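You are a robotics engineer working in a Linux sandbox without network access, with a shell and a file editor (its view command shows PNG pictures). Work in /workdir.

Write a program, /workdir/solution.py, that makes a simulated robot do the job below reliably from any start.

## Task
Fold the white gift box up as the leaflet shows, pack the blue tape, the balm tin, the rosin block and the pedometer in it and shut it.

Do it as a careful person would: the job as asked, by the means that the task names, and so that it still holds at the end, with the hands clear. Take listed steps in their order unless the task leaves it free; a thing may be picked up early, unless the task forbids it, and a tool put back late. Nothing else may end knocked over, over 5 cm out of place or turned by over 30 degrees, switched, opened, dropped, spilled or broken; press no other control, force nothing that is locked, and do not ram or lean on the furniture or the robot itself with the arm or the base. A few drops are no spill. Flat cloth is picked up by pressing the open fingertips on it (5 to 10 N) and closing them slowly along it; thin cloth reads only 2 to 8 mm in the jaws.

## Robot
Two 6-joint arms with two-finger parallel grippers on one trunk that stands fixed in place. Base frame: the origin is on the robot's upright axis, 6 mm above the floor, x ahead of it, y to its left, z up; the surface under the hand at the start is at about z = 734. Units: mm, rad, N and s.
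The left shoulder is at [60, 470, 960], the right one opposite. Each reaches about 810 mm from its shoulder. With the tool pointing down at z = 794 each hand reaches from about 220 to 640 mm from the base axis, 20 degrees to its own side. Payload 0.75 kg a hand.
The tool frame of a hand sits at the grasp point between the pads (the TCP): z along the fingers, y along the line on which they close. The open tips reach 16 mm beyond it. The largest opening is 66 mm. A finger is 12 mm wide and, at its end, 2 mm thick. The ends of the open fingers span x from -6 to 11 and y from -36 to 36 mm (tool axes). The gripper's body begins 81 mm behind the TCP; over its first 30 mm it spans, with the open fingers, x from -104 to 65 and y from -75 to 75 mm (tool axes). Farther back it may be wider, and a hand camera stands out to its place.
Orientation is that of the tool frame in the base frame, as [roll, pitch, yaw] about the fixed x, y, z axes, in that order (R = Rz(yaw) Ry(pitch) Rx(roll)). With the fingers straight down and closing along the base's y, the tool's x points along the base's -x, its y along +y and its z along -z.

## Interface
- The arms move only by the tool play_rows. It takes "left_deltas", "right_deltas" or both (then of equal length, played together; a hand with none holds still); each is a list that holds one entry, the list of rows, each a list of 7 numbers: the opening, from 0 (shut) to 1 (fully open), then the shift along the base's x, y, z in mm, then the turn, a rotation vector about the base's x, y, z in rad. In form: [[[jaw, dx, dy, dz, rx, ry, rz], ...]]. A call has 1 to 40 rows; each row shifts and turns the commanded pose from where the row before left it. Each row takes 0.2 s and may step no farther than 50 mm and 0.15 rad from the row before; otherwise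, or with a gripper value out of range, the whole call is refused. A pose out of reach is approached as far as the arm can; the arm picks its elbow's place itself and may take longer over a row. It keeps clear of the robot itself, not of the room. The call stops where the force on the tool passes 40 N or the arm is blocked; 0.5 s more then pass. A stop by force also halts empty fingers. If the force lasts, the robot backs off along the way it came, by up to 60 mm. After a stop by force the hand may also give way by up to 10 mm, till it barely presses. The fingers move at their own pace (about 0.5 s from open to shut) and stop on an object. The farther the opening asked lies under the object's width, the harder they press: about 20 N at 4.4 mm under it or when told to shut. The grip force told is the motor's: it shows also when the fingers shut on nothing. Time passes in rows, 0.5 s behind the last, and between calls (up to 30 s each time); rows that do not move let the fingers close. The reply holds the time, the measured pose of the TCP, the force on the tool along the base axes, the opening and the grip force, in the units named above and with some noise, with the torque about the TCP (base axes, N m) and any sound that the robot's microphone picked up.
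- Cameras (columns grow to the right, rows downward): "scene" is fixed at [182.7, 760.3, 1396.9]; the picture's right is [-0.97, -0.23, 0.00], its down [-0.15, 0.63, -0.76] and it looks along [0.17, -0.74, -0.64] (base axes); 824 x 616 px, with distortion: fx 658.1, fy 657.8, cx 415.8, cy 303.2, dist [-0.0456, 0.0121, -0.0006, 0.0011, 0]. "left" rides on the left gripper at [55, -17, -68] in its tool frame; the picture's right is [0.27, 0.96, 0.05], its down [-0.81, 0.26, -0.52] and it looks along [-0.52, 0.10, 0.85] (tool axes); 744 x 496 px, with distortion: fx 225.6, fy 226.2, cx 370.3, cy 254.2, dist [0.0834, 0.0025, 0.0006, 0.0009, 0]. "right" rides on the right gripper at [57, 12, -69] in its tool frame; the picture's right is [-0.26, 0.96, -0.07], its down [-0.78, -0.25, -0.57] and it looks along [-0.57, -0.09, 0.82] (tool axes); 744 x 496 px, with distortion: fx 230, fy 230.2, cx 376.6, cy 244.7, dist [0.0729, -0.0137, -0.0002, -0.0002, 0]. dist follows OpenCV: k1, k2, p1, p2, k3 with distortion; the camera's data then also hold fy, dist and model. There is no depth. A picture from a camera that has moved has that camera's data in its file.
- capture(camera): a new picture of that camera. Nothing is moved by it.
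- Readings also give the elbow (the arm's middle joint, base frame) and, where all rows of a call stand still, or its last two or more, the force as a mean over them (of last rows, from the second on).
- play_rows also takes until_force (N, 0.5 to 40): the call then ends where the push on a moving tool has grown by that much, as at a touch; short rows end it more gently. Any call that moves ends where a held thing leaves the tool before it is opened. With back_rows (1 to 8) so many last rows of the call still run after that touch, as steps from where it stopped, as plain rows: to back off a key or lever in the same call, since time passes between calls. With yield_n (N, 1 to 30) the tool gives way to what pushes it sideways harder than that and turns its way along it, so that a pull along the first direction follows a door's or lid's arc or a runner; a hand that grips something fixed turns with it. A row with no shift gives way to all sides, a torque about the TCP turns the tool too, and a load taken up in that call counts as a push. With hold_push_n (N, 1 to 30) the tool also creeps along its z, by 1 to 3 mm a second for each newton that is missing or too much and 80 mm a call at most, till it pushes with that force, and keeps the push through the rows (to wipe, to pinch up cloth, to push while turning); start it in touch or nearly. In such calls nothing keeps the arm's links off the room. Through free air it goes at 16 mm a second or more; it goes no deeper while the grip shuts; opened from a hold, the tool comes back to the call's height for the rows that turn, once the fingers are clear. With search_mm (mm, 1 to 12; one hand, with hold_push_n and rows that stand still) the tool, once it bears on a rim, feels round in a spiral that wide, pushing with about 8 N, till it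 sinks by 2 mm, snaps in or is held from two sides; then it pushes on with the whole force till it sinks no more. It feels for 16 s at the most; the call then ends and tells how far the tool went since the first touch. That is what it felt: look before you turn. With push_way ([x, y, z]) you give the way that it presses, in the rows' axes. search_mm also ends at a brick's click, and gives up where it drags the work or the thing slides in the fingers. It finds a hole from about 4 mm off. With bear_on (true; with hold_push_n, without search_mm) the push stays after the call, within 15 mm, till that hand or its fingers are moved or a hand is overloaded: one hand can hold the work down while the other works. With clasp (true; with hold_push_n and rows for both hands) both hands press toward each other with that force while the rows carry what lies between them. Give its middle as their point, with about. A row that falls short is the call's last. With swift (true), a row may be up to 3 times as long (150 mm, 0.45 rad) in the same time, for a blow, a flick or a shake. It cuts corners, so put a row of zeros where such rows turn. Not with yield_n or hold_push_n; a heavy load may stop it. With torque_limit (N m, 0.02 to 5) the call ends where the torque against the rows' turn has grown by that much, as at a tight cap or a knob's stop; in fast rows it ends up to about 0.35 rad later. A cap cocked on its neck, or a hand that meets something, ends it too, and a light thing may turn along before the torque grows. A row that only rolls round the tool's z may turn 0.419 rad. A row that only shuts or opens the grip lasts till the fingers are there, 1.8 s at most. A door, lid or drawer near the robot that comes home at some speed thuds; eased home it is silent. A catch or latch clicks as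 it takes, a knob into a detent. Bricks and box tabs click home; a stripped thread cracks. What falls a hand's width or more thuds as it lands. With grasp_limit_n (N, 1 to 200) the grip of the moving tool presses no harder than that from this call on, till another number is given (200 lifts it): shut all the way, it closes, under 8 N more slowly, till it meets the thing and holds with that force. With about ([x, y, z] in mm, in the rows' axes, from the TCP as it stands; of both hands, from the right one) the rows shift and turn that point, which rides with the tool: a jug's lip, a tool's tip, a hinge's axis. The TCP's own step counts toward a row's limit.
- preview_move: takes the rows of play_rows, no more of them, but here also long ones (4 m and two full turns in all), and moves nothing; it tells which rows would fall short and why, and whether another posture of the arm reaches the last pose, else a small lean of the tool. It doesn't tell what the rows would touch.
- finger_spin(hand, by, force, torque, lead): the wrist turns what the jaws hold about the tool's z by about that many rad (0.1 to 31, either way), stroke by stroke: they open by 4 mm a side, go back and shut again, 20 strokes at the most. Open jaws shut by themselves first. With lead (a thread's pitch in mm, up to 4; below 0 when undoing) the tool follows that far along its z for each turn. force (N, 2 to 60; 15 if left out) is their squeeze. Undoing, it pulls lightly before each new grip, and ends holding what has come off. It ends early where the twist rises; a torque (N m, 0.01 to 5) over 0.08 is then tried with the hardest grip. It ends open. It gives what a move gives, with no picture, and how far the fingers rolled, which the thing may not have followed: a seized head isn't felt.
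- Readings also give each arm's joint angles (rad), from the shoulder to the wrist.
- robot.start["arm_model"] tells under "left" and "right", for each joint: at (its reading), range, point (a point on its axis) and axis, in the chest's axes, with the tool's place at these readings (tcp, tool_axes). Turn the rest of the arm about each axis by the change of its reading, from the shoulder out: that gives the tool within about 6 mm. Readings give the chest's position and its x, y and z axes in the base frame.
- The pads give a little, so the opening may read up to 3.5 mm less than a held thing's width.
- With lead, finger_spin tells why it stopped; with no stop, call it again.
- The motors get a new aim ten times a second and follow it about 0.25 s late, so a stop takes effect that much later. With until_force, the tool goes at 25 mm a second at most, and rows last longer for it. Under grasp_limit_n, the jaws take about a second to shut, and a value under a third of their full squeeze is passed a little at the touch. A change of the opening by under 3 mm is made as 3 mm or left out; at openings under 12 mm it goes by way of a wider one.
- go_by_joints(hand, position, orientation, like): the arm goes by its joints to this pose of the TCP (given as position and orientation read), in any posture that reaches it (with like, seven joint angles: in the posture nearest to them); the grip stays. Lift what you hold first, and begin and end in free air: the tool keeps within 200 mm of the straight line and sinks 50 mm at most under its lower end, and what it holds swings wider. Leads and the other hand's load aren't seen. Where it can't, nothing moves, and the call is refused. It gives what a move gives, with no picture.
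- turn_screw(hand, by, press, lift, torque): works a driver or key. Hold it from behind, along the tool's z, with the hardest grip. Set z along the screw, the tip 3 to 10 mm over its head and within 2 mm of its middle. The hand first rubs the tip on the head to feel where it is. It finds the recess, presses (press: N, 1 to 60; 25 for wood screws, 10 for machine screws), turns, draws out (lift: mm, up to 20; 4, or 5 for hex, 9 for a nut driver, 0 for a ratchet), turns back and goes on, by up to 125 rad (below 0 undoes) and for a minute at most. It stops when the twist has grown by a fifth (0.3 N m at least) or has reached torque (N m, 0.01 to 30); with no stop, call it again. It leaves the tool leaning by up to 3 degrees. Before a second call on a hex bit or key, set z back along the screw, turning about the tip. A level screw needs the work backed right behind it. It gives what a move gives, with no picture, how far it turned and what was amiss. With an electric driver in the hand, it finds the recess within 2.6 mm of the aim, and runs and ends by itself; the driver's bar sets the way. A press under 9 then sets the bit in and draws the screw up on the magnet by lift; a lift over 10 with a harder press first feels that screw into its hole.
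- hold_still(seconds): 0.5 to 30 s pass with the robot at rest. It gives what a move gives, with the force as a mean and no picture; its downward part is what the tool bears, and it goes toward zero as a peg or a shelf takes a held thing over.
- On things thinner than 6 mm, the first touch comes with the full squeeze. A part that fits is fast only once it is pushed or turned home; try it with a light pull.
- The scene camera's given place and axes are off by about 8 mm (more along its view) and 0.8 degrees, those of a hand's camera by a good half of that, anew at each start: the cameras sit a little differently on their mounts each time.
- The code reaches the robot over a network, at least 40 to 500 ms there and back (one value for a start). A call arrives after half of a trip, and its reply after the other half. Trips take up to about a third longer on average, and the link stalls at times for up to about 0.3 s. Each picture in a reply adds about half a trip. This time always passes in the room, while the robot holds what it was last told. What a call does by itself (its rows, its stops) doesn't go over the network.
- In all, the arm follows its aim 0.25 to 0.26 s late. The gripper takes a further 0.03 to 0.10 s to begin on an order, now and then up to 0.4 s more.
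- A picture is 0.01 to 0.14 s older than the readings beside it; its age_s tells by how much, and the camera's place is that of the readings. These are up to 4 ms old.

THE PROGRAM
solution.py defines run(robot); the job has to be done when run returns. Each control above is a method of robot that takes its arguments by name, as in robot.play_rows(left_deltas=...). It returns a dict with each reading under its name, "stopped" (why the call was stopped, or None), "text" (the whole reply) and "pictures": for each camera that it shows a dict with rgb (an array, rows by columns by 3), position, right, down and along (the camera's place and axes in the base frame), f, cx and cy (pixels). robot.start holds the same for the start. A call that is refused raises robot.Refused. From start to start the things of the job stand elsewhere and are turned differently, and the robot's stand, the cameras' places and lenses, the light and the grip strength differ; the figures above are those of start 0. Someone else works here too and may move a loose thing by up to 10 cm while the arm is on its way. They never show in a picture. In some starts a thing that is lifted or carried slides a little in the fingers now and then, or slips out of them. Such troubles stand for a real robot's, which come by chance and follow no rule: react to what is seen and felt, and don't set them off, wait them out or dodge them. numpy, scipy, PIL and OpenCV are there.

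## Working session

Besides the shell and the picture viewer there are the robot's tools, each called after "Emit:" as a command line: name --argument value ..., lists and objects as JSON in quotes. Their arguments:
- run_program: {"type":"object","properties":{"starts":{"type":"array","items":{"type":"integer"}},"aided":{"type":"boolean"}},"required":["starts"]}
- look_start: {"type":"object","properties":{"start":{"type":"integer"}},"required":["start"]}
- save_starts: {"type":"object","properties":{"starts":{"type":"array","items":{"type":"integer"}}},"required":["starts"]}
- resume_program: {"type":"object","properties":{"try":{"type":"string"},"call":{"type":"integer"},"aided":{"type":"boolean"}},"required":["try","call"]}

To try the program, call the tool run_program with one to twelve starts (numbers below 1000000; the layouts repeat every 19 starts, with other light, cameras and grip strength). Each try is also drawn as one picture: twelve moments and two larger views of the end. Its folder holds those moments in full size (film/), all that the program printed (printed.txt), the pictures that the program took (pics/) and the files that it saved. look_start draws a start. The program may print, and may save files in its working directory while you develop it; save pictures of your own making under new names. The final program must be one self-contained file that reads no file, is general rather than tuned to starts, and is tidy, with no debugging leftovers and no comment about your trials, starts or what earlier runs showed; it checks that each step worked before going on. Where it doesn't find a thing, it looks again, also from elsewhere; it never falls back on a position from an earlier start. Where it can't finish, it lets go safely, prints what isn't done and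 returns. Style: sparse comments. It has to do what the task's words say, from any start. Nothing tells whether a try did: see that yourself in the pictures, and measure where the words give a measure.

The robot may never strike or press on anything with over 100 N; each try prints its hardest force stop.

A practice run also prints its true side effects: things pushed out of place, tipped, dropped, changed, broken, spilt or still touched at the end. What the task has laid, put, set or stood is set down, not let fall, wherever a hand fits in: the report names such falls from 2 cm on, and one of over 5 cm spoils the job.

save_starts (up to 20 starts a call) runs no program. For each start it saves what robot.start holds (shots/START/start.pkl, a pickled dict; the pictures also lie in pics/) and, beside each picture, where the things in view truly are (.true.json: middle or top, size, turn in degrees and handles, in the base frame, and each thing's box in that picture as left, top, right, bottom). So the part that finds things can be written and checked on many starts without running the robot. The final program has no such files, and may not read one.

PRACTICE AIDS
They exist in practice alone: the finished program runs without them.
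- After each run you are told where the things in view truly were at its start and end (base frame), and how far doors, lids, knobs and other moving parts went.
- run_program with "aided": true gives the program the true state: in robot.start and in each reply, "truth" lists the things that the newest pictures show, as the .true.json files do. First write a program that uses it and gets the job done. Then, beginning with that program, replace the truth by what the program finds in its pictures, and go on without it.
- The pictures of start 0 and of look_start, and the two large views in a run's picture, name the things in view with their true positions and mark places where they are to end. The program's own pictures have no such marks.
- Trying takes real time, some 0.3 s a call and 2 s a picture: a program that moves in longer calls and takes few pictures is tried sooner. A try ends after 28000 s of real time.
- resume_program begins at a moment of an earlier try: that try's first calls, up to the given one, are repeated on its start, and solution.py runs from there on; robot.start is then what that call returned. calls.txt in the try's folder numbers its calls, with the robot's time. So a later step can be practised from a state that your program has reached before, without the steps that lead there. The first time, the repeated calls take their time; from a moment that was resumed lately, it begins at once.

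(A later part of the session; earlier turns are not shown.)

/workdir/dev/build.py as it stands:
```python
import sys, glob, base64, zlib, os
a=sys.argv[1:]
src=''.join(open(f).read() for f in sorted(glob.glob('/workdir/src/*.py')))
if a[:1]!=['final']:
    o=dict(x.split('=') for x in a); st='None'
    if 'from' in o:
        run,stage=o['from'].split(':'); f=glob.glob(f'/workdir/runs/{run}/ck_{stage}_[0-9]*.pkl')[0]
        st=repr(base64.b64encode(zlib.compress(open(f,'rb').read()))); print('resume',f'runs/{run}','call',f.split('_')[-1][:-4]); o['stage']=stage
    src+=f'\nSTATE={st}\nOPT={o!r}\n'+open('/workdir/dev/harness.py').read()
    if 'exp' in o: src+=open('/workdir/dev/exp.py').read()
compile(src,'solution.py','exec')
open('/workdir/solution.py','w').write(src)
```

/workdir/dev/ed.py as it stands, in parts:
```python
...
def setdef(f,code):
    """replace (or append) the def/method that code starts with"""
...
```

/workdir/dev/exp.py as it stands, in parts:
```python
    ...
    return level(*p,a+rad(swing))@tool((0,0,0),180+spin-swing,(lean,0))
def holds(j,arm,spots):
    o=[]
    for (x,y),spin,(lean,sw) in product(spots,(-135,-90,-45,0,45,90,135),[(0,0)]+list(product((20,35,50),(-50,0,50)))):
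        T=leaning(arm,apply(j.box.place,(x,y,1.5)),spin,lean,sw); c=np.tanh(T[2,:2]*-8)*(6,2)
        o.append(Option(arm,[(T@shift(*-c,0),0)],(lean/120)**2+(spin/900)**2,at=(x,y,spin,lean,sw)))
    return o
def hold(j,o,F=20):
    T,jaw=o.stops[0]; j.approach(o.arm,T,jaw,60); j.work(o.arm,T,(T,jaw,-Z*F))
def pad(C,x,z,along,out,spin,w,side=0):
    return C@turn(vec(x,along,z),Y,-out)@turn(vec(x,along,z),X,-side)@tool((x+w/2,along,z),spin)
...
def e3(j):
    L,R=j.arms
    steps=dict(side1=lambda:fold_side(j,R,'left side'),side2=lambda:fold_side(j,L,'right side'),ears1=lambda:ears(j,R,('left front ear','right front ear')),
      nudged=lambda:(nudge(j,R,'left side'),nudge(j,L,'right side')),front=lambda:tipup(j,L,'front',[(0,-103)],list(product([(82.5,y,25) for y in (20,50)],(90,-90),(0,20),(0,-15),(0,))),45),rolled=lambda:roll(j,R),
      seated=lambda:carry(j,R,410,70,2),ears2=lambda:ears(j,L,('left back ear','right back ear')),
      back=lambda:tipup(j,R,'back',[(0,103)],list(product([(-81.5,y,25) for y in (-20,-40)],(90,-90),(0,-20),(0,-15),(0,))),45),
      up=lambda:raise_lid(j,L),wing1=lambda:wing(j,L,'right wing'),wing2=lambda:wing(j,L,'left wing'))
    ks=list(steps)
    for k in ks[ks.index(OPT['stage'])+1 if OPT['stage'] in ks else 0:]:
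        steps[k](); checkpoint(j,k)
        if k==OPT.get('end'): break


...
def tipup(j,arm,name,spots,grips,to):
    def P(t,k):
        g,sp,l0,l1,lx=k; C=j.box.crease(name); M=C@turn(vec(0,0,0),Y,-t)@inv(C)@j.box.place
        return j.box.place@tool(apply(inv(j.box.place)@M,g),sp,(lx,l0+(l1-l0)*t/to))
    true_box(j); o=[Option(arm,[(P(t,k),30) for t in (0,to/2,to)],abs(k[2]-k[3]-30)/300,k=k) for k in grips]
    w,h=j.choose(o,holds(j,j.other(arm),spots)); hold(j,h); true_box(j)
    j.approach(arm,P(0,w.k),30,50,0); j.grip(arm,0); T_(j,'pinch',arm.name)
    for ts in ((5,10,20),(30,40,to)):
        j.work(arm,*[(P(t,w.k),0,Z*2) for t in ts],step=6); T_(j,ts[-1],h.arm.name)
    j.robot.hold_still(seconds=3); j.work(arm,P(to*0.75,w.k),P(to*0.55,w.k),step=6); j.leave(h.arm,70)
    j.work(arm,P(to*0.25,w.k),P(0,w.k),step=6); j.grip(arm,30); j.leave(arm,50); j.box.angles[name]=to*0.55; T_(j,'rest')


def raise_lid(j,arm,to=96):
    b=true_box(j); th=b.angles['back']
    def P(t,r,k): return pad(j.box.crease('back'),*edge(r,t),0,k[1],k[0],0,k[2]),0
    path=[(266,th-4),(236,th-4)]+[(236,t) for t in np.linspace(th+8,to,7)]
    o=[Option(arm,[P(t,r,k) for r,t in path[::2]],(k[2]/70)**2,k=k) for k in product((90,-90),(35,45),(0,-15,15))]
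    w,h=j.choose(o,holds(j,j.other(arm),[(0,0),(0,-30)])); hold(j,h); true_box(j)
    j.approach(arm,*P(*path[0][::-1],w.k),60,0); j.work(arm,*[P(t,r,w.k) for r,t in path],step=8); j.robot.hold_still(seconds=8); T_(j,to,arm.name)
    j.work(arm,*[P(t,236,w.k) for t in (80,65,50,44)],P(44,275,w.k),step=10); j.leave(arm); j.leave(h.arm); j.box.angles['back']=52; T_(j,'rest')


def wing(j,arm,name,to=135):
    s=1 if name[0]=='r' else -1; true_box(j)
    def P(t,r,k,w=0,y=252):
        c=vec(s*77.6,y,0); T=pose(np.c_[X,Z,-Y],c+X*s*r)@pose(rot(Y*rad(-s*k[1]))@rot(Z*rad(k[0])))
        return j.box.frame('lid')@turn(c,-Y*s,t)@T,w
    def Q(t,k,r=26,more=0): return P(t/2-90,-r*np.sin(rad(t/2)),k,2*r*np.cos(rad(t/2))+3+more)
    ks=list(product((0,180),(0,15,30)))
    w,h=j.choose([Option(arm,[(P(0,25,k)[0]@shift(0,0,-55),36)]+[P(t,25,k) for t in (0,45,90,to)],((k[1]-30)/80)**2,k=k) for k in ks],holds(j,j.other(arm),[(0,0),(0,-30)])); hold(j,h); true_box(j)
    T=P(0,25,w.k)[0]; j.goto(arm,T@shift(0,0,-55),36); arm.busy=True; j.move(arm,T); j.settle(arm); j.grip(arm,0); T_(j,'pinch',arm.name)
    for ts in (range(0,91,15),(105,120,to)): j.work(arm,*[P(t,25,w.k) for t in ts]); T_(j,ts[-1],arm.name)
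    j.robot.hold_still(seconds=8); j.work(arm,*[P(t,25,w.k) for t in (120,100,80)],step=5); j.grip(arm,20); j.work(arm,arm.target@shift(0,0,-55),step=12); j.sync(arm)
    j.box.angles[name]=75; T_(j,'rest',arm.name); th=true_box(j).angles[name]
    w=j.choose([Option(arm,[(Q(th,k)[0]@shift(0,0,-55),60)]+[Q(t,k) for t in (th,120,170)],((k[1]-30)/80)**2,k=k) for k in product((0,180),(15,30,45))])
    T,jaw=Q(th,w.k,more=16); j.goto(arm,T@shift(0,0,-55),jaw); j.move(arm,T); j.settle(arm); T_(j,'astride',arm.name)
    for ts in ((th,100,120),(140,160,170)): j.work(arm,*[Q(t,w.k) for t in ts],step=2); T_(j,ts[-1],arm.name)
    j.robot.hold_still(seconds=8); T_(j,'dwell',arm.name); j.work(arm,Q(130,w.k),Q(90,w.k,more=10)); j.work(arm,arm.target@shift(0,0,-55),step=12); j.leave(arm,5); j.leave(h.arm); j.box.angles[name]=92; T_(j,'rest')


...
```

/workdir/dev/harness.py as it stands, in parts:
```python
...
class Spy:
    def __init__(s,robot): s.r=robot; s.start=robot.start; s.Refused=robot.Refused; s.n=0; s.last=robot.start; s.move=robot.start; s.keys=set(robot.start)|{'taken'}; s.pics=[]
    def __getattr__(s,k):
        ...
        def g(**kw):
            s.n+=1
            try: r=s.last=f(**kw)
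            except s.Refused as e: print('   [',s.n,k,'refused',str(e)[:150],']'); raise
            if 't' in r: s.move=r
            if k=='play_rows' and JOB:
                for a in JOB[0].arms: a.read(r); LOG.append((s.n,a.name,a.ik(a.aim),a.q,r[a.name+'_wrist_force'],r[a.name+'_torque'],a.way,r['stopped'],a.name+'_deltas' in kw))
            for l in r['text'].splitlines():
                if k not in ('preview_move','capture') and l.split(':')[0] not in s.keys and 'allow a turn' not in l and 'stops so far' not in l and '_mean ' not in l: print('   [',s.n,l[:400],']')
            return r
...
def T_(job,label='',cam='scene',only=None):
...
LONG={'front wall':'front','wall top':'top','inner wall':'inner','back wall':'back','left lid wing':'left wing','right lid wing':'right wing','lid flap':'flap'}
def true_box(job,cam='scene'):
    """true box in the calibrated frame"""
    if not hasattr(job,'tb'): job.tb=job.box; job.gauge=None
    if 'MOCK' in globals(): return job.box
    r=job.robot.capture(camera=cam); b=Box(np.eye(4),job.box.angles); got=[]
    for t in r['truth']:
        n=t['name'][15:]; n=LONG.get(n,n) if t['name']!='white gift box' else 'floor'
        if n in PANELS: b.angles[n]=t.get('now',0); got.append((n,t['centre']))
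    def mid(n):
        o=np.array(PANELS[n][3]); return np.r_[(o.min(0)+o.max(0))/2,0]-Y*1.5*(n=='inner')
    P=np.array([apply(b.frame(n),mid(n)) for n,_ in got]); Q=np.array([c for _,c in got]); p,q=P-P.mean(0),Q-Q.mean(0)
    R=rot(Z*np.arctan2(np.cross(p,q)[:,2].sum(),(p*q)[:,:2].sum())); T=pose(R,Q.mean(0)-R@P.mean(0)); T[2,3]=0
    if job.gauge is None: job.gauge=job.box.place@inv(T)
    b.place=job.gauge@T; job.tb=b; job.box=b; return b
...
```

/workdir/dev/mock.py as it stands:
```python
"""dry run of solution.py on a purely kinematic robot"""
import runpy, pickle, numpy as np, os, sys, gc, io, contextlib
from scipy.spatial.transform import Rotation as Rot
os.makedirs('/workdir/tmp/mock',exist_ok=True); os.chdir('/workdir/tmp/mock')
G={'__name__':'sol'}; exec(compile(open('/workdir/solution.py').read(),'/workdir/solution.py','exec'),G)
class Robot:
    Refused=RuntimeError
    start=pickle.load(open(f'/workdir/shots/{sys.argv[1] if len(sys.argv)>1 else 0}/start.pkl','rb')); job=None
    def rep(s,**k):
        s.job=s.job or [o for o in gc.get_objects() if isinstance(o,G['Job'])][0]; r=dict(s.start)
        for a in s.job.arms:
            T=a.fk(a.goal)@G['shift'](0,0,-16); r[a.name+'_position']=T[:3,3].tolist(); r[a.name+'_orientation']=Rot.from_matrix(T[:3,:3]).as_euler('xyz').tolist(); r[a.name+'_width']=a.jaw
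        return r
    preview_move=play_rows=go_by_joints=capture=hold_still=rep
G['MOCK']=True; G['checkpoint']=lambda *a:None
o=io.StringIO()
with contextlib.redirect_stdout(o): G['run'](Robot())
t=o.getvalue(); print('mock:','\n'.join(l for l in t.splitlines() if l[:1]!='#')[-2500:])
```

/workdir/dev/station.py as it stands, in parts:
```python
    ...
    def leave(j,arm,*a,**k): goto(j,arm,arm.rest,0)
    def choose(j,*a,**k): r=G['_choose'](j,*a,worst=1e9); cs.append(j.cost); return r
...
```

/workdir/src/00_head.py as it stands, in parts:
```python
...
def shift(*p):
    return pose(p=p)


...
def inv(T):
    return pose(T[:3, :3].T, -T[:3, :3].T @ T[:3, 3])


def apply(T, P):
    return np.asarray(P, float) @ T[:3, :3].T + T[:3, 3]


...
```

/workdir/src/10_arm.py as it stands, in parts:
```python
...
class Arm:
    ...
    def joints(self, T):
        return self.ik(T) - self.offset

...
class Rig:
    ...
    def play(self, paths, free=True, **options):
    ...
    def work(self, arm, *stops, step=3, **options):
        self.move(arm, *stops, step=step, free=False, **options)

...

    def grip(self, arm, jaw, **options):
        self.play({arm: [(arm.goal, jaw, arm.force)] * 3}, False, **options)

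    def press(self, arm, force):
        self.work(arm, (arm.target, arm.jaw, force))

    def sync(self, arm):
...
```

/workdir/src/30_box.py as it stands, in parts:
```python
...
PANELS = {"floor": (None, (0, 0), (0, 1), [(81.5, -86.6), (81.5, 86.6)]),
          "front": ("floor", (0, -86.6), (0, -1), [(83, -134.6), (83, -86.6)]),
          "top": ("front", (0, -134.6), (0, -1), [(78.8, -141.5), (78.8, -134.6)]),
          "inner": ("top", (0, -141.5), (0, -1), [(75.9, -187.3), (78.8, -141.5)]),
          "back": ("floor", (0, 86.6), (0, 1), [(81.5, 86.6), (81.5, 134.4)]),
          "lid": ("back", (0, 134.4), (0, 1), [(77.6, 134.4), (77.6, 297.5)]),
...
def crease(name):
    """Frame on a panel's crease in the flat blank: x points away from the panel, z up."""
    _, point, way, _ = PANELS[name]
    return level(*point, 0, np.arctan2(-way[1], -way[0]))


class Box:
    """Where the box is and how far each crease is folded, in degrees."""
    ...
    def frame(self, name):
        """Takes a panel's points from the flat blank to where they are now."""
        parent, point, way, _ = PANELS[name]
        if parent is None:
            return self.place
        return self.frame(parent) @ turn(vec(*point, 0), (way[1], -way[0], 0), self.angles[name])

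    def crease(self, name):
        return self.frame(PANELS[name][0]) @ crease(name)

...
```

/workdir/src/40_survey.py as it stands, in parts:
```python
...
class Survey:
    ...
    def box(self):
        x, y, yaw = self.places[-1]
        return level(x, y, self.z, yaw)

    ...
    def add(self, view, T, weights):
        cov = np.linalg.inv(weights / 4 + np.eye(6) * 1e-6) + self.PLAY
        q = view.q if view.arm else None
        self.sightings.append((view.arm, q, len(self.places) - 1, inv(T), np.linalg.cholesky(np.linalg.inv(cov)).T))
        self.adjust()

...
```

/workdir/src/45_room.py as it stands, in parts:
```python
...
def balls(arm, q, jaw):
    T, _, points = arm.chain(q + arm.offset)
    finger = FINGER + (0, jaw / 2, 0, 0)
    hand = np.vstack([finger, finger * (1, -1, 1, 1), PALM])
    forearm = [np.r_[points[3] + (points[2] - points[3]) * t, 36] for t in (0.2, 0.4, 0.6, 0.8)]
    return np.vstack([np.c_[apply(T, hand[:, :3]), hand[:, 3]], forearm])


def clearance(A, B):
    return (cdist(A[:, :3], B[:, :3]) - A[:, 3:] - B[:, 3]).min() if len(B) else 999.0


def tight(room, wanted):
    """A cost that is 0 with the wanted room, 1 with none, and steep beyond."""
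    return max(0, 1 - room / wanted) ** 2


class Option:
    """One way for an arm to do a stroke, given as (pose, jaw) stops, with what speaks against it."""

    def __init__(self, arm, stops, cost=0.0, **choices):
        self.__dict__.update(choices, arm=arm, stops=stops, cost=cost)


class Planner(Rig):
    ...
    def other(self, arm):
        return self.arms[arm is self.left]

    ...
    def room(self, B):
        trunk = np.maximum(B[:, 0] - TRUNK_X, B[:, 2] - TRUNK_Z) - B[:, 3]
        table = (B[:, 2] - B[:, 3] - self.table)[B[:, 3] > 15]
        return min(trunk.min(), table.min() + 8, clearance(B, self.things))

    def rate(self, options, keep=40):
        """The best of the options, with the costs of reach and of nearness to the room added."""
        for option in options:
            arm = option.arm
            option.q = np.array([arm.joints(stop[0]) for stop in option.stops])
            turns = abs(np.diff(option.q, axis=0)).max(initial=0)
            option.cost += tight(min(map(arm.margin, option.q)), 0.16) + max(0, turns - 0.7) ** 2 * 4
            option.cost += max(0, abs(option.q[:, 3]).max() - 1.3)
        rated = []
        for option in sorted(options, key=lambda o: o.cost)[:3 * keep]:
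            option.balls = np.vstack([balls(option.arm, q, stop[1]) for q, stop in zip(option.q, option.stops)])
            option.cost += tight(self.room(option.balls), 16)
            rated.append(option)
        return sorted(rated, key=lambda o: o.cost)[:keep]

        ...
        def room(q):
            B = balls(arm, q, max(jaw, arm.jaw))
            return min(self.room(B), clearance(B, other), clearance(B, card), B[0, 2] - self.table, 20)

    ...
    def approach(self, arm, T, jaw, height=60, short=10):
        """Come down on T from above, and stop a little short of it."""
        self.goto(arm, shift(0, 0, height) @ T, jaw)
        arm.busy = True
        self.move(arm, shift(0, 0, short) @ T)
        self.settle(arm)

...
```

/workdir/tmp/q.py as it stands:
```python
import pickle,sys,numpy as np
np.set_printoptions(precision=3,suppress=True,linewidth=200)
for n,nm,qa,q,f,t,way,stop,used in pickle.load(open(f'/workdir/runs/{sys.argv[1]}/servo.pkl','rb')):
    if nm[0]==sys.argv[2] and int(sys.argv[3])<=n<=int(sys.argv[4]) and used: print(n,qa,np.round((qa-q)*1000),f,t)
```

Emit:
resume_program --try "runs/045_start0" --call 381 --aided true

```text
start 0: the program ran to its end; ended at 961 s after 34 calls; force stops 1, the hardest at 56 N; side effects: lifter box is still touched; picture: runs/046_start0/film.png
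truly, at the start (base frame, mm): white gift box middle [390.0, 57.0, 735.0], turned -14.0 degrees; blue tape middle [272.0, -260.0, 748.0], turned 16.0 degrees; white gift box inside top [391.0, 58.0, 737.0], turned -14.0 degrees; balm tin middle [288.0, -204.0, 748.0], turned -5.0 degrees; rosin block middle [359.0, -218.0, 748.0], turned 115.0 degrees; pedometer middle [374.0, -292.0, 747.0], turned 23.0 degrees; white gift box left front ear middle [261.0, -28.0, 735.0], turned to -0.0 degrees (shut 90.0, open 0.0); white gift box front wall middle [364.0, -51.0, 735.0], turned to -0.0 degrees (shut 90.0, open 0.0); white gift box left side middle [288.0, 81.0, 735.0], turned to 0.0 degrees (shut 90.0, open 0.0); white gift box wall top middle [358.0, -78.0, 735.0], turned to -0.0 degrees (shut 90.0, open 0.0); white gift box inner wall middle [352.0, -104.0, 735.0], turned to 0.0 degrees (shut 90.0, open 0.0); gift goods tray middle [313.0, -247.0, 739.0], turned -92.0 degrees; white gift box right front ear middle [467.0, -77.0, 735.0], turned to -0.0 degrees (shut 90.0, open 0.0); white gift box left back ear middle [314.0, 188.0, 735.0], turned to 0.0 degrees (shut 90.0, open 0.0); white gift box right side middle [493.0, 32.0, 735.0], turned to 0.0 degrees (shut 90.0, open 0.0); white gift box back wall middle [416.0, 164.0, 735.0], turned to -0.0 degrees (shut 90.0, open 0.0)
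truly, at the end (base frame, mm): white gift box middle [400.0, 50.0, 735.0], turned 3.0 degrees; blue tape middle [272.0, -260.0, 748.0], turned 16.0 degrees; white gift box inside top [400.0, 52.0, 737.0], turned 3.0 degrees; white gift box lid flap middle [384.0, 367.0, 735.0], turned to 0.0 degrees (shut 90.0, open 0.0); white gift box inner wall middle [404.0, -29.0, 760.0], turned to 91.4 degrees (shut 90.0, open 0.0); white gift box front wall middle [404.0, -36.0, 759.0], turned to 89.4 degrees (shut 90.0, open 0.0); white gift box wall top middle [404.0, -33.0, 783.0], turned to 87.7 degrees (shut 90.0, open 0.0); white gift box left front ear middle [351.0, -35.0, 760.0], turned to 89.6 degrees (shut 90.0, open 0.0); white gift box right side middle [482.0, 55.0, 759.0], turned to 89.2 degrees (shut 90.0, open 0.0); white gift box left side middle [318.0, 46.0, 759.0], turned to 89.1 degrees (shut 90.0, open 0.0); white gift box right back ear middle [450.0, 137.0, 759.0], turned to 87.8 degrees (shut 90.0, open 0.0); white gift box left back ear middle [341.0, 132.0, 759.0], turned to 86.5 degrees (shut 90.0, open 0.0); white gift box back wall middle [394.0, 161.0, 735.0], turned to 0.5 degrees (shut 90.0, open 0.0); white gift box lid middle [389.0, 266.0, 735.0], turned to -0.6 degrees (shut 90.0, open 0.0); white gift box right lid wing middle [484.0, 274.0, 736.0], turned to 1.3 degrees (shut 90.0, open 0.0); white gift box left lid wing middle [293.0, 265.0, 736.0], turned to 1.2 degrees (shut 90.0, open 0.0)
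truly, parts that move: white gift box left front ear turns from 90 (shut) to 0 (open) degrees: -0 at the start, -0 to 89.6 on the way, 89.6 at the end; white gift box front wall turns from 90 (shut) to 0 (open) degrees: -0 at the start, -0 to 89.6 on the way, 89.4 at the end; white gift box left side turns from 90 (shut) to 0 (open) degrees: 0 at the start, 0 to 89.1 on the way, 89.1 at the end; white gift box wall top turns from 90 (shut) to 0 (open) degrees: -0 at the start, -0 to 87.7 on the way, 87.7 at the end; white gift box inner wall turns from 90 (shut) to 0 (open) degrees: 0 at the start, 0 to 99.9 on the way, 91.4 at the end; white gift box right front ear turns from 90 (shut) to 0 (open) degrees: -0 at the start, -0 to 89.6 on the way, 89.6 at the end; white gift box left back ear turns from 90 (shut) to 0 (open) degrees: 0 at the start, -10.1 to 147.3 on the way, 86.5 at the end; white gift box right side turns from 90 (shut) to 0 (open) degrees: 0 at the start, 0 to 89.2 on the way, 89.2 at the end
#391 pinch: Ls=89 Lf=90 Lb=87 Rb=88 I=91 T=88 F=89 Rs=89 B(405,56,735,3,0) r(-83,-41,23.1)e(-1,-1,-2)w2g20F(0,-1,2)20
#393 20:  B(405,55,735,3,0) l(-2,103,1.3)e(-1,0,-0)w0g16F(-1,0,-19)25
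   [ 394 stopped in row 1 (right hand): the held thing left the tool; the commanded pose is now the measured one ]
#397 45: Rw=1 B(404,56,735,3,0) l(-2,104,1.3)e(-2,1,-0)w0g16F(-1,0,-19)14
   [ 401 go_by_joints refused it found no way there; nothing moved ]
   [ 403 right hand out of reach, approached as far as the arm can: row 1 (row 1: the arm can't take that pose from this posture; short by 0.0 mm and 0.122 rad) ]
#406 rest:  B(404,56,735,3,0) l(4,97,80.6)e(4,-6,9)w0g15F(0,-0,-9)9 r(-69,-17,134.8)e(0,0,0)w30g0F(0,0,0)13
   [ 415 stopped in row 7 (left hand): the force on the tool passed its limit at 56 N (the readings are from after the stop); the commanded pose is now the measured one ]
File "e3:973 > <lambda>:970 > raise_lid:1057 > approach:726 > move:277 > play:271 > send:323 Failed('a move was cut short (stopped in row 7 (left hand): the force on the too
```

```bash
cd /workdir && ls runs/046_start0/film runs/046_start0/pics | tr '\n' ' '; sed -n '388,397p' runs/046_start0/calls.txt; python3 tmp/q.py 046_start0 r 389 405;  python3 tmp/q.py 039_start0 l 275 290
```

```text
runs/046_start0/film: 00_758s.png 01_799s.png 02_841s.png 03_841s.png 04_886s.png 05_886s.png 06_901s.png 07_941s.png 08_941s.png 09_941s.png 10_955s.png 11_961s.png  runs/046_start0/pics: 445_scene.json 445_scene.png 446_scene.json 446_scene.png 451_scene.json 451_scene.png 455_right.json 455_right.png 457_left.json 457_left.png 461_left.json 461_left.png 470_scene.json 470_scene.png 471_scene.json 471_scene.png 477_scene.json 477_scene.png 388 905.7 s play_rows
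389 908.2 s play_rows
390 909.9 s play_rows
391 910.3 s capture
392 913.4 s play_rows
393 913.8 s capture
394 915.2 s play_rows
395 916.3 s go_by_joints
396 920.2 s play_rows
397 920.6 s capture
389 [ 1.089  0.893  1.1   -0.002  1.082 -0.522] [ 2. -2. -7. -2.  4. -2.] [3.4, 3.7, 5.1] [-0.27, 0.23, -0.05]
390 [ 1.089  0.893  1.098 -0.003  1.084 -0.521] [  2.  -4. -10.  -2.   5.  -0.] [-9.0, -17.3, 3.8] [0.46, -0.26, -0.09]
392 [ 1.075  0.751  1.132  0.065  1.04  -0.558] [ -4. -53.  -4.   3.  -4.  -5.] [8.9, 16.9, -4.9] [-0.29, 0.13, 0.03]
394 [ 1.088  0.776  1.033  0.149  1.02  -0.579] [   9.  -28. -103.   88.  -24.  -27.] [-4.0, -8.2, -0.6] [0.35, -0.09, -0.04]
396 [ 1.088  0.776  1.033  0.149  1.02  -0.579] [ 3. -9. -9.  6. -2. -1.] [-9.7, -20.3, 0.6] [0.23, -0.29, -0.02]
399 [ 1.075  0.788  1.128  0.077  1.044 -0.559] [-2. -9.  3.  0.  1. -1.] [-2.0, -3.3, 2.7] [0.29, -0.12, 0.0]
402 [ 1.089  0.893  1.084 -0.007  1.091 -0.516] [  4.  65.   3. -18.  22.   7.] [-11.7, -22.0, 24.8] [2.65, -0.34, 0.04]
403 [ 1.089  0.893  1.084 -0.007  1.091 -0.516] [  4.  66.   7. -18.  19.  12.] [4.7, 8.1, 1.4] [-0.06, 0.08, 0.06]
404 [ 1.084  0.719  1.     0.007  1.197 -0.525] [  -1.  -32. -246.   -4.  214.    4.] [3.7, 8.6, -7.5] [0.33, -0.1, -0.1]
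275 [-0.589  0.522  1.663 -0.395  0.737 -2.044] [ -2.  -6. -12.  -6.  -3.  -1.] [-11.2, 8.2, 2.6] [0.1, 0.24, -0.12]
276 [-0.589  0.626  1.693 -0.456  0.628 -1.958] [-2. -1. -4. -3.  4.  2.] [4.0, -1.8, 5.9] [0.11, 0.22, -0.13]
277 [-0.589  0.626  1.692 -0.456  0.63  -1.958] [-2. -3. -3. -8.  2.  7.] [-3.1, 2.7, 3.6] [-0.14, -0.2, 0.05]
279 [-0.666  0.602  1.483 -0.175  0.902 -2.285] [ -4. -11. -16.   1.   3.  -6.] [-11.8, 9.4, -2.6] [-0.05, -0.23, 0.1]
281 [-0.772  0.744  1.04  -0.002  1.335 -2.49 ] [ -8. -13. -25.   1.   7.  -4.] [-16.8, 17.5, -4.5] [-0.11, -0.11, 0.02]
284 [-0.68   0.577  1.436 -0.135  0.969 -2.329] [  2. -43.  -1.  -1.   2.   4.] [14.4, -12.8, -3.7] [0.07, 0.18, -0.04]
287 [-0.584  0.626  1.692 -0.456  0.63  -1.958] [ 2. -4.  3. -4. -0.  3.] [3.1, -2.9, 5.4] [-0.03, 0.27, -0.15]
288 [-0.584  0.626  1.692 -0.456  0.63  -1.958] [ 1. -4.  3. -2. -2.  1.] [0.3, 0.4, 1.0] [0.02, 0.23, -0.03]
289 [-0.584  0.482  1.662 -0.392  0.748 -2.043] [ -1. -47. -12.   6.   6. -10.] [-1.7, 1.3, -9.4] [-0.15, -0.23, 0.11]
```

```bash
cd /workdir && cat > solution.py <<'EOF'
def run(robot):
    def show(l,r):
        print(l,r['t'],r['right_position'],r['right_orientation'],r['right_wrist_force'],r['right_width'],[x for x in r['text'].splitlines() if x.split(':')[0] not in r and 'mean' not in x])
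    show('start',robot.start)
    for l,rows in (('still',[[0,0,0,0,0,0,0]]*2),('open',[[0.45,0,0,0,0,0,0]]*3),('still',[[0.45,0,0,0,0,0,0]]*2),('up20',[[0.45,0,0,10,0,0,0]]*2),('up20',[[0.45,0,0,10,0,0,0]]*2),('up20',[[0.45,0,0,10,0,0,0]]*2),('up20',[[0.45,0,0,10,0,0,0]]*2)):
        show(l,robot.play_rows(right_deltas=[rows]))
EOF
```

```text
(no output)
```

Emit:
resume_program --try "runs/046_start0" --call 402

```text
start 0: the program ran to its end; ended at 949 s after 7 calls; force stops 0; side effects: none; picture: runs/047_start0/film.png
truly, at the start (base frame, mm): white gift box middle [390.0, 57.0, 735.0], turned -14.0 degrees; blue tape middle [272.0, -260.0, 748.0], turned 16.0 degrees; white gift box inside top [391.0, 58.0, 737.0], turned -14.0 degrees; balm tin middle [288.0, -204.0, 748.0], turned -5.0 degrees; rosin block middle [359.0, -218.0, 748.0], turned 115.0 degrees; pedometer middle [374.0, -292.0, 747.0], turned 23.0 degrees; white gift box left front ear middle [261.0, -28.0, 735.0], turned to -0.0 degrees (shut 90.0, open 0.0); white gift box front wall middle [364.0, -51.0, 735.0], turned to -0.0 degrees (shut 90.0, open 0.0); white gift box left side middle [288.0, 81.0, 735.0], turned to 0.0 degrees (shut 90.0, open 0.0); white gift box wall top middle [358.0, -78.0, 735.0], turned to -0.0 degrees (shut 90.0, open 0.0); white gift box inner wall middle [352.0, -104.0, 735.0], turned to 0.0 degrees (shut 90.0, open 0.0); gift goods tray middle [313.0, -247.0, 739.0], turned -92.0 degrees; white gift box right front ear middle [467.0, -77.0, 735.0], turned to -0.0 degrees (shut 90.0, open 0.0); white gift box left back ear middle [314.0, 188.0, 735.0], turned to 0.0 degrees (shut 90.0, open 0.0); white gift box right side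 middle [493.0, 32.0, 735.0], turned to 0.0 degrees (shut 90.0, open 0.0); white gift box back wall middle [416.0, 164.0, 735.0], turned to -0.0 degrees (shut 90.0, open 0.0)
truly, at the end (base frame, mm): white gift box middle [404.0, 56.0, 735.0], turned 3.0 degrees; blue tape middle [272.0, -260.0, 748.0], turned 16.0 degrees; white gift box inside top [404.0, 58.0, 737.0], turned 3.0 degrees; balm tin middle [288.0, -204.0, 748.0], turned -5.0 degrees; rosin block middle [359.0, -218.0, 748.0], turned 115.0 degrees; white gift box left side middle [322.0, 52.0, 759.0], turned to 89.2 degrees (shut 90.0, open 0.0); white gift box left front ear middle [356.0, -30.0, 760.0], turned to 89.6 degrees (shut 90.0, open 0.0); white gift box right back ear middle [454.0, 143.0, 759.0], turned to 87.8 degrees (shut 90.0, open 0.0); white gift box left back ear middle [345.0, 138.0, 759.0], turned to 86.5 degrees (shut 90.0, open 0.0); white gift box back wall middle [398.0, 167.0, 735.0], turned to 0.0 degrees (shut 90.0, open 0.0); white gift box wall top middle [408.0, -27.0, 783.0], turned to 87.7 degrees (shut 90.0, open 0.0); white gift box inner wall middle [408.0, -23.0, 760.0], turned to 91.4 degrees (shut 90.0, open 0.0); white gift box front wall middle [408.0, -31.0, 759.0], turned to 89.4 degrees (shut 90.0, open 0.0); white gift box right side middle [486.0, 60.0, 759.0], turned to 89.2 degrees (shut 90.0, open 0.0); white gift box lid middle [392.0, 272.0, 735.0], turned to -0.0 degrees (shut 90.0, open 0.0); white gift box right lid wing middle [488.0, 280.0, 736.0], turned to 1.3 degrees (shut 90.0, open 0.0)
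truly, parts that move: white gift box left front ear turns from 90 (shut) to 0 (open) degrees: -0 at the start, -0 to 89.6 on the way, 89.6 at the end; white gift box front wall turns from 90 (shut) to 0 (open) degrees: -0 at the start, -0 to 89.4 on the way, 89.4 at the end; white gift box left side turns from 90 (shut) to 0 (open) degrees: 0 at the start, 0 to 89.2 on the way, 89.2 at the end; white gift box wall top turns from 90 (shut) to 0 (open) degrees: -0 at the start, -0 to 87.7 on the way, 87.7 at the end; white gift box inner wall turns from 90 (shut) to 0 (open) degrees: 0 at the start, 0 to 91.4 on the way, 91.4 at the end; white gift box right front ear turns from 90 (shut) to 0 (open) degrees: -0 at the start, -0 to -0 on the way, -0 at the end; white gift box left back ear turns from 90 (shut) to 0 (open) degrees: 0 at the start, 0 to 86.8 on the way, 86.5 at the end; white gift box right side turns from 90 (shut) to 0 (open) degrees: 0 at the start, 0 to 89.2 on the way, 89.2 at the end
start 939.2 [328.4, 41.3, 824.1] [-3.067, 0.145, -1.525] [4.4, 8.4, 1.1] 30.0 []
still 940.7 [328.4, 41.3, 824.1] [-3.067, 0.145, -1.525] [-0.8, -1.5, 1.4] 0.0 []
open 942.4 [328.4, 41.3, 824.1] [-3.067, 0.145, -1.525] [-0.4, -1.8, 1.5] 30.0 []
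still 943.7 [328.4, 41.3, 824.1] [-3.067, 0.145, -1.525] [-1.0, -1.1, 1.2] 30.0 []
up20 944.9 [323.1, 38.1, 819.0] [-3.035, 0.21, -1.524] [8.9, 22.9, 14.2] 30.0 []
up20 946.2 [319.8, 31.2, 821.1] [-3.053, 0.178, -1.527] [5.3, 13.2, 4.7] 30.0 []
up20 947.5 [316.5, 21.0, 820.5] [-3.075, 0.131, -1.529] [-0.6, -0.5, -5.4] 30.0 []
up20 948.8 [315.3, 18.5, 831.1] [-3.084, 0.113, -1.531] [-0.5, -0.6, -7.6] 30.0 []
```

```bash
cd /workdir && cat > solution.py <<'EOF'
def run(robot):
    def show(l,r):
        print(l,r['t'],r['right_position'],r['right_orientation'],r['right_wrist_force'],r['right_width'],[x for x in r['text'].splitlines() if x.split(':')[0] not in r and 'mean' not in x])
    show('start',robot.start)
    for l,rows in (('open',[[0.45,0,0,0.5,0,0,0]]*3),('up20',[[0.45,0,0,10,0,0,0]]*2),('up20',[[0.45,0,0,10,0,0,0]]*2),('up20',[[0.45,0,0,10,0,0,0]]*2),('up20',[[0.45,0,0,10,0,0,0]]*2)):
        show(l,robot.play_rows(right_deltas=[rows]))
EOF
dev/p <<'EOF'
sub('dev/harness.py',"except s.Refused as e: print(","except s.Refused as e: s.n-=1; print(")
EOF
```

```text
(no output)
```

Emit:
resume_program --try "runs/046_start0" --call 401

```text
start 0: the program ran to its end; ended at 943 s after 5 calls; force stops 1, the hardest at 44 N; side effects: none; picture: runs/048_start0/film.png
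truly, at the start (base frame, mm): white gift box middle [390.0, 57.0, 735.0], turned -14.0 degrees; blue tape middle [272.0, -260.0, 748.0], turned 16.0 degrees; white gift box inside top [391.0, 58.0, 737.0], turned -14.0 degrees; balm tin middle [288.0, -204.0, 748.0], turned -5.0 degrees; rosin block middle [359.0, -218.0, 748.0], turned 115.0 degrees; pedometer middle [374.0, -292.0, 747.0], turned 23.0 degrees; white gift box left front ear middle [261.0, -28.0, 735.0], turned to -0.0 degrees (shut 90.0, open 0.0); white gift box front wall middle [364.0, -51.0, 735.0], turned to -0.0 degrees (shut 90.0, open 0.0); white gift box left side middle [288.0, 81.0, 735.0], turned to 0.0 degrees (shut 90.0, open 0.0); white gift box wall top middle [358.0, -78.0, 735.0], turned to -0.0 degrees (shut 90.0, open 0.0); white gift box inner wall middle [352.0, -104.0, 735.0], turned to 0.0 degrees (shut 90.0, open 0.0); gift goods tray middle [313.0, -247.0, 739.0], turned -92.0 degrees; white gift box right front ear middle [467.0, -77.0, 735.0], turned to -0.0 degrees (shut 90.0, open 0.0); white gift box left back ear middle [314.0, 188.0, 735.0], turned to 0.0 degrees (shut 90.0, open 0.0); white gift box right side middle [493.0, 32.0, 735.0], turned to 0.0 degrees (shut 90.0, open 0.0); white gift box back wall middle [416.0, 164.0, 735.0], turned to -0.0 degrees (shut 90.0, open 0.0)
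truly, at the end (base frame, mm): white gift box middle [405.0, 45.0, 735.0], turned 3.0 degrees; blue tape middle [272.0, -260.0, 748.0], turned 16.0 degrees; white gift box inside top [405.0, 47.0, 737.0], turned 3.0 degrees; balm tin middle [288.0, -204.0, 748.0], turned -5.0 degrees; rosin block middle [359.0, -218.0, 748.0], turned 115.0 degrees; white gift box left side middle [324.0, 40.0, 759.0], turned to 89.6 degrees (shut 90.0, open 0.0); white gift box left front ear middle [358.0, -41.0, 759.0], turned to 89.6 degrees (shut 90.0, open 0.0); white gift box right back ear middle [455.0, 132.0, 759.0], turned to 87.5 degrees (shut 90.0, open 0.0); white gift box wall top middle [410.0, -39.0, 783.0], turned to 87.9 degrees (shut 90.0, open 0.0); white gift box back wall middle [399.0, 155.0, 739.0], turned to 10.2 degrees (shut 90.0, open 0.0); white gift box inner wall middle [410.0, -35.0, 760.0], turned to 91.3 degrees (shut 90.0, open 0.0); white gift box left back ear middle [346.0, 127.0, 759.0], turned to 86.2 degrees (shut 90.0, open 0.0); white gift box front wall middle [410.0, -42.0, 759.0], turned to 89.4 degrees (shut 90.0, open 0.0); white gift box lid middle [393.0, 259.0, 757.0], turned to -0.9 degrees (shut 90.0, open 0.0); white gift box right side middle [487.0, 49.0, 759.0], turned to 89.2 degrees (shut 90.0, open 0.0); white gift box right lid wing middle [489.0, 267.0, 758.0], turned to 1.3 degrees (shut 90.0, open 0.0)
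truly, parts that move: white gift box left front ear turns from 90 (shut) to 0 (open) degrees: -0 at the start, -0 to 89.6 on the way, 89.6 at the end; white gift box front wall turns from 90 (shut) to 0 (open) degrees: -0 at the start, -0 to 89.4 on the way, 89.4 at the end; white gift box left side turns from 90 (shut) to 0 (open) degrees: 0 at the start, 0 to 89.6 on the way, 89.6 at the end; white gift box wall top turns from 90 (shut) to 0 (open) degrees: -0 at the start, -0 to 87.9 on the way, 87.9 at the end; white gift box inner wall turns from 90 (shut) to 0 (open) degrees: 0 at the start, 0 to 91.4 on the way, 91.3 at the end; white gift box right front ear turns from 90 (shut) to 0 (open) degrees: -0 at the start, -0 to -0 on the way, -0 at the end; white gift box left back ear turns from 90 (shut) to 0 (open) degrees: 0 at the start, 0 to 86.8 on the way, 86.2 at the end; white gift box right side turns from 90 (shut) to 0 (open) degrees: 0 at the start, 0 to 89.2 on the way, 89.2 at the end
start 936.0 [319.8, 13.2, 781.1] [-3.102, 0.024, -1.536] [-10.3, -19.7, 15.9] 2.0 []
open 937.7 [317.2, 8.9, 766.7] [-3.117, 0.0, -1.536] [-10.2, -18.0, 3.0] 30.0 []
up20 939.0 [314.8, 3.6, 768.2] [-3.133, -0.03, -1.538] [-2.2, -4.0, -5.3] 30.0 []
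up20 940.3 [314.6, 2.8, 782.8] [-3.136, -0.038, -1.538] [-1.2, -0.5, -8.0] 30.0 []
up20 941.6 [315.4, 3.9, 801.7] [-3.136, -0.04, -1.538] [0.1, 1.5, -8.0] 30.0 []
up20 942.9 [315.9, 4.7, 822.7] [-3.136, -0.038, -1.538] [0.5, 0.4, -6.8] 30.0 []
```

```bash
cd /workdir && dev/p <<'EOF'
setdef('src/10_arm.py','''
    def grip(self, arm, jaw, **options):
        """Shut the jaws at rest; open them with a slight rise, which keeps the robot's aim where it is."""
        q = arm.joints(shift(0, 0, 0.8) @ arm.target) if jaw > arm.jaw else arm.goal
        self.play({arm: [(arm.goal + (q - arm.goal) * t, jaw, arm.force) for t in (0.4, 0.7, 1)]}, False, **options)
''')
sub('dev/exp.py',"list(product([(-81.5,y,25) for y in (-20,-40)],(90,-90),(0,-20),(0,-15),(0,))),45)","list(product([(-81.5,y,14) for y in (-10,-20)],(90,-90),(-35,-25),(0,-8),(0,))),38)",
"abs(k[2]-k[3]-30)/300","(to-abs(k[2]-k[3]))/100","for ts in ((5,10,20),(30,40,to)):","for ts in ((5,10),(20,),(30,to)):","T_(j,ts[-1],h.arm.name)","T_(j,ts[-1])",
"b=true_box(j); th=b.angles['back']","b=true_box(j); th=b.angles['back']; assert th>8")
EOF
python3 dev/build.py exp=e3 from=045_start0:ears2 && python3 dev/mock.py | head -2
```

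```text
resume runs/045_start0 call 381
mock: cost 0.11 | r j1 0.23 q3 0.9 room 54 ((-81.5, -20, 14), -90, -35, -8, 0) | l j1 0.47 q3 0.0 room 89 (0, 103, 0, 0, 0) | apart 16
cost 0.03 | l j4 0.74 q3 0.8 room 118 (90, 35, 0) | r j1 0.22 q3 0.0 room 66 (0, -30, 0, 20, 0) | apart 73
```

Emit:
resume_program --try "runs/045_start0" --call 381 --aided true

```text
start 0: the program ran to its end; ended at 1190 s after 122 calls; force stops 0; side effects: none; picture: runs/049_start0/film.png
truly, at the start (base frame, mm): white gift box middle [390.0, 57.0, 735.0], turned -14.0 degrees; blue tape middle [272.0, -260.0, 748.0], turned 16.0 degrees; white gift box inside top [391.0, 58.0, 737.0], turned -14.0 degrees; balm tin middle [288.0, -204.0, 748.0], turned -5.0 degrees; rosin block middle [359.0, -218.0, 748.0], turned 115.0 degrees; pedometer middle [374.0, -292.0, 747.0], turned 23.0 degrees; white gift box left front ear middle [261.0, -28.0, 735.0], turned to -0.0 degrees (shut 90.0, open 0.0); white gift box front wall middle [364.0, -51.0, 735.0], turned to -0.0 degrees (shut 90.0, open 0.0); white gift box left side middle [288.0, 81.0, 735.0], turned to 0.0 degrees (shut 90.0, open 0.0); white gift box wall top middle [358.0, -78.0, 735.0], turned to -0.0 degrees (shut 90.0, open 0.0); white gift box inner wall middle [352.0, -104.0, 735.0], turned to 0.0 degrees (shut 90.0, open 0.0); gift goods tray middle [313.0, -247.0, 739.0], turned -92.0 degrees; white gift box right front ear middle [467.0, -77.0, 735.0], turned to -0.0 degrees (shut 90.0, open 0.0); white gift box left back ear middle [314.0, 188.0, 735.0], turned to 0.0 degrees (shut 90.0, open 0.0); white gift box right side middle [493.0, 32.0, 735.0], turned to 0.0 degrees (shut 90.0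, open 0.0); white gift box back wall middle [416.0, 164.0, 735.0], turned to -0.0 degrees (shut 90.0, open 0.0)
truly, at the end (base frame, mm): white gift box middle [387.0, 31.0, 735.0], turned 2.0 degrees; blue tape middle [272.0, -260.0, 748.0], turned 16.0 degrees; white gift box inside top [387.0, 32.0, 737.0], turned 2.0 degrees; balm tin middle [288.0, -204.0, 748.0], turned -5.0 degrees; rosin block middle [359.0, -218.0, 748.0], turned 115.0 degrees; pedometer middle [374.0, -292.0, 747.0], turned 23.0 degrees; white gift box lid flap middle [374.0, 339.0, 793.0], turned to -8.3 degrees (shut 90.0, open 0.0); white gift box right side middle [469.0, 34.0, 759.0], turned to 89.1 degrees (shut 90.0, open 0.0); white gift box wall top middle [390.0, -53.0, 783.0], turned to 87.7 degrees (shut 90.0, open 0.0); white gift box right back ear middle [438.0, 117.0, 759.0], turned to 88.0 degrees (shut 90.0, open 0.0); white gift box left side middle [305.0, 27.0, 759.0], turned to 89.1 degrees (shut 90.0, open 0.0); white gift box inner wall middle [390.0, -49.0, 760.0], turned to 91.5 degrees (shut 90.0, open 0.0); white gift box left back ear middle [328.0, 113.0, 759.0], turned to 86.7 degrees (shut 90.0, open 0.0); white gift box front wall middle [390.0, -56.0, 759.0], turned to 89.4 degrees (shut 90.0, open 0.0); white gift box left lid wing middle [282.0, 239.0, 774.0], turned to 1.1 degrees (shut 90.0, open 0.0); white gift box back wall middle [382.0, 139.0, 745.0], turned to 24.4 degrees (shut 90.0, open 0.0)
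truly, parts that move: white gift box left front ear turns from 90 (shut) to 0 (open) degrees: -0 at the start, -0 to 89.6 on the way, 89.6 at the end; white gift box front wall turns from 90 (shut) to 0 (open) degrees: -0 at the start, -0 to 89.4 on the way, 89.4 at the end; white gift box left side turns from 90 (shut) to 0 (open) degrees: 0 at the start, 0 to 89.2 on the way, 89.1 at the end; white gift box wall top turns from 90 (shut) to 0 (open) degrees: -0 at the start, -0 to 87.7 on the way, 87.7 at the end; white gift box inner wall turns from 90 (shut) to 0 (open) degrees: 0 at the start, 0 to 91.5 on the way, 91.5 at the end; white gift box right front ear turns from 90 (shut) to 0 (open) degrees: -0 at the start, -0 to 89.6 on the way, 89.6 at the end; white gift box left back ear turns from 90 (shut) to 0 (open) degrees: 0 at the start, 0 to 86.8 on the way, 86.7 at the end; white gift box right side turns from 90 (shut) to 0 (open) degrees: 0 at the start, 0 to 89.2 on the way, 89.1 at the end
#393 pinch: Ls=89 Lb=87 Lf=90 Rb=88 I=91 F=89 T=88 Rs=89 B(405,56,735,3,0) r(-81,-21,13.7)e(0,-1,-0)w2g20F(0,2,-1)14
#395 10: B=8 B(405,56,746,3,8) l(-2,104,1.2)e(-2,1,-0)w0g16F(1,1,-19)24 r(-81,-18,27.6)e(0,-2,-5)w2g20F(-0,-1,5)11
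#397 20: B=17 B(405,59,760,3,17) l(-2,104,1.2)e(-2,1,-0)w0g16F(1,1,-19)24 r(-81,-13,43.9)e(0,-4,-6)w2g20F(-2,0,6)24
#399 38: B=31 B(403,69,780,2,31) l(-2,105,1.1)e(-2,2,-0)w0g16F(-0,-1,-20)23 r(-83,4,67.2)e(-1,-7,-10)w2g20F(-1,4,6)39
#408 rest: B=10 B(405,58,735,4,0) l(0,103,71.4)e(0,-0,-0)w0g15F(-0,-0,-0)9 r(-81,-20,63.8)e(0,0,0)w30g0F(0,0,0)9
#422 96: flap=2 Rf=90 B=87 lid=10 B(402,51,735,3,0)
#428 rest: B=38 B(399,48,735,3,0) r(6,-21,62.9)e(0,0,0)w0g16F(0,0,0)11
#439 pinch:  B(397,44,735,3,0) l(102,218,98.7)e(-0,-0,-1)w2g20F(0,0,1)15
#441 90: Rw=88 flap=-8 lid=-2 B(396,44,735,3,0) l(78,204,118.3)e(1,0,-1)w2g20F(-1,2,1)19
#443 135: Rw=125 lid=-22 flap=-20 B=49 B(396,44,735,3,0) l(62,212,108.6)e(2,4,-5)w4g20F(-1,-2,2)19
#449 rest: flap=-9 B=37 Rw=74 B(396,44,735,3,0) l(83,247,156.1)e(0,0,0)w20g0F(0,0,0)8
#453 astride: lid=-12 B=29 B(396,43,735,3,0) l(68,212,108.3)e(-1,0,-1)w60g0F(1,-1,1)18
#455 120:  B(396,43,735,3,0) l(58,213,108.6)e(-0,1,0)w30g0F(-0,-0,-0)7
#457 170:  B(396,43,735,3,0) l(52,217,100.3)e(0,-1,-1)w7g0F(-0,1,1)9
#459 dwell:  B(396,43,735,3,0) l(52,217,100.3)e(0,-1,-1)w7g0F(-0,1,1)9
#466 rest:  B(393,40,735,3,0) l(84,261,127.3)e(0,0,0)w50g0F(0,0,0)16 r(7,6,63.0)e(0,0,0)w0g16F(0,0,0)10
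#476 pinch: B=27 B(390,35,735,3,0) l(-103,232,77.9)e(-0,0,-2)w0g14F(-1,4,3)10
#478 90:  B(390,35,735,3,0) l(-78,220,100.9)e(-1,0,-1)w0g14F(0,1,0)11
#480 135:  B(390,35,735,3,0) l(-61,222,95.1)e(-1,-1,-0)w0g14F(-1,5,2)8
#486 rest:  B(390,35,735,3,0) l(-81,268,130.9)e(0,0,0)w20g0F(0,0,0)10
#490 astride:  B(390,35,735,3,0) l(-68,229,84.3)e(-0,0,-1)w60g0F(0,-0,-0)11
#492 120:  B(390,35,735,3,0) l(-57,230,86.9)e(1,1,3)w29g0F(2,-7,-3)16
#494 170:  B(390,35,735,3,0) l(-50,234,78.3)e(2,0,2)w8g0F(-0,-5,-3)15
#496 dwell:  B(390,35,735,3,0) l(-50,234,78.3)e(2,0,2)w8g0F(-0,-5,-3)15
#503 rest: B=24 B(387,31,735,2,0) l(-74,282,107.3)e(0,0,0)w50g0F(0,0,0)15 r(6,14,63.2)e(0,0,0)w0g15F(0,0,0)8
```

```bash
cd /workdir && dev/p <<'EOF'
sub('dev/harness.py',"""    r=job.robot.capture(camera=cam); b=Box(np.eye(4),job.box.angles); got=[]
    for t in r['truth']:
        n=t['name'][15:]; n=LONG.get(n,n) if t['name']!='white gift box' else 'floor'
        if n in PANELS: b.angles[n]=t.get('now',0); got.append((n,t['centre']))
""","""    b=Box(np.eye(4),job.box.angles); got=[]; seen=set()
    for cam in ('scene','right','left'):
        for t in job.robot.capture(camera=cam)['truth']:
            n=t['name'][15:]; n=LONG.get(n,n) if t['name']!='white gift box' else 'floor'
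            if n in PANELS: b.angles[n]=t.get('now',0); seen.add(n); got+=[(n,t['centre'])]*(n not in ('lid','flap','left wing','right wing'))
        if b.angles['back']<5 or {'back','lid'}<=seen: break
    else: print('   unseen',{'back','lid'}-seen)
""")
sub('src/45_room.py',"""    def __init__(self, arm, stops, cost=0.0, **choices):
        self.__dict__.update(choices, arm=arm, stops=stops, cost=cost)""","""    def __init__(self, arm, stops, cost=0.0, avoid=(), **choices):
        self.__dict__.update(choices, arm=arm, stops=stops, cost=cost, avoid=avoid)""",
"""            option.cost += tight(self.room(option.balls), 16)
""","""            option.cost += tight(self.room(option.balls), 16)
            option.cost += tight(clearance(option.balls[option.balls[:, 3] > 10], option.avoid), 16)
""")
sub('dev/exp.py',"def holds(j,arm,spots):","def holds(j,arm,spots,avoid=()):","(spin/900)**2,at=","(spin/900)**2,avoid,at=",
"ks=list(product((0,180),(0,15,30)))","ks=list(product((0,180),(20,30,40,50,60))); lid=j.box.balls(('lid','flap'))",
"for t in (0,45,90,to)],((k[1]-30)/80)**2,k=k) for k in ks],holds(j,j.other(arm),[(0,0),(0,-30)]))","for t in (0,45,90,to)],0,lid,k=k) for k in ks],holds(j,j.other(arm),[(0,0),(0,-30)],j.box.balls()))",
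"def wing(j,arm,name,to=135)","def wing(j,arm,name,to=125)","(105,120,to)): j.work(arm,*[P(t,25","(105,to)): j.work(arm,*[P(t,25","product((0,180),(15,30,45))","product((0,180),(15,30,45,60))")
setdef('dev/exp.py','''
def posed(j,**a): return Box(j.box.place,{**j.box.angles,**a})
def raise_lid(j,arm,to=135):
    b=true_box(j); th=b.angles['back']; assert th>8
    def P(t,r,k):
        x,_,z=apply(inv(j.box.crease('back'))@posed(j,back=min(t,90),lid=max(t-90,0)).frame('lid'),(0,86.6+r,-2.5))
        return pad(j.box.crease('back'),x,z,0,k[1],k[0],0,k[2]),0
    path=[(266,th-4),(232,th-4)]+[(232,t) for t in np.linspace(th+8,to,9)]
    o=[Option(arm,[P(t,r,k) for r,t in path[::2]],(k[2]/70)**2,k=k) for k in product((90,-90),(35,45),(0,-15,15))]
    w,h=j.choose(o,holds(j,j.other(arm),[(0,0),(0,-30)],posed(j,back=90,lid=to-90).balls())); hold(j,h); true_box(j)
    j.approach(arm,*P(*path[0][::-1],w.k),60,0); j.work(arm,*[P(t,r,w.k) for r,t in path],step=8); j.robot.hold_still(seconds=10); T_(j,to)
    j.work(arm,*[P(t,232,w.k) for t in (120,105,90,75,60,45)],P(45,275,w.k),step=10); j.leave(arm); j.leave(h.arm); j.box.angles.update(back=47,lid=24); T_(j,'rest')
''')
EOF
python3 dev/build.py exp=e3 from=049_start0:back && python3 dev/mock.py; python3 dev/station.py 380/420,0/60,-15/3/20
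```

```text
resume runs/049_start0 call 408
mock: cost 1.66 | l j4 0.54 q3 1.0 room 97 (90, 45, 0) | r j1 0.15 q3 0.4 room 76 (0, -30, -90, 20, 50) | apart 10
cost 1.27 | l j4 0.39 q3 0.4 room 176 (180, 20) | r j1 0.15 q3 0.4 room 76 (0, -30, 90, 20, -50) | apart 72
cost 0.17 | l j4 0.41 q3 1.3 room 60 (0, 40) | r j1 0.16 q3 0.0 room 71 (0, 0, -45, 20, 0) | apart 17
cost 0.04 | l j4 0.28 q3 0.7 room 86 (180, 15)
(380, 0, -15) up 1.2 wing1 8.0/0.0 wing2 1.1/0.0 
(380, 0, 3) up 1.6 wing1 1.2/0.0 wing2 0.1/0.0 
(380, 0, 20) up 1.6 wing1 0.1/0.0 wing2 0.0/0.0 
(380, 60, -15) up 1.4 wing1 7.0/0.0 wing2 2.7/0.0 
(380, 60, 3) up 1.7 wing1 0.9/0.0 wing2 0.1/0.0 
(380, 60, 20) up 1.6 wing1 0.1/0.0 wing2 0.2/0.1 
(420, 0, -15) up 1.7 wing1 8.4/2.7 wing2 2.0/0.0 
(420, 0, 3) up 1.5 wing1 6.8/0.0 wing2 0.1/0.0 
(420, 0, 20) up 1.6 wing1 0.9/0.0 wing2 0.0/0.0 
(420, 60, -15) up 1.2 wing1 8.3/0.0 wing2 3.0/0.0 
(420, 60, 3) up 2.0 wing1 1.5/0.0 wing2 0.4/0.0 
(420, 60, 20) up 1.5 wing1 0.2/0.0 wing2 0.2/0.0 
```

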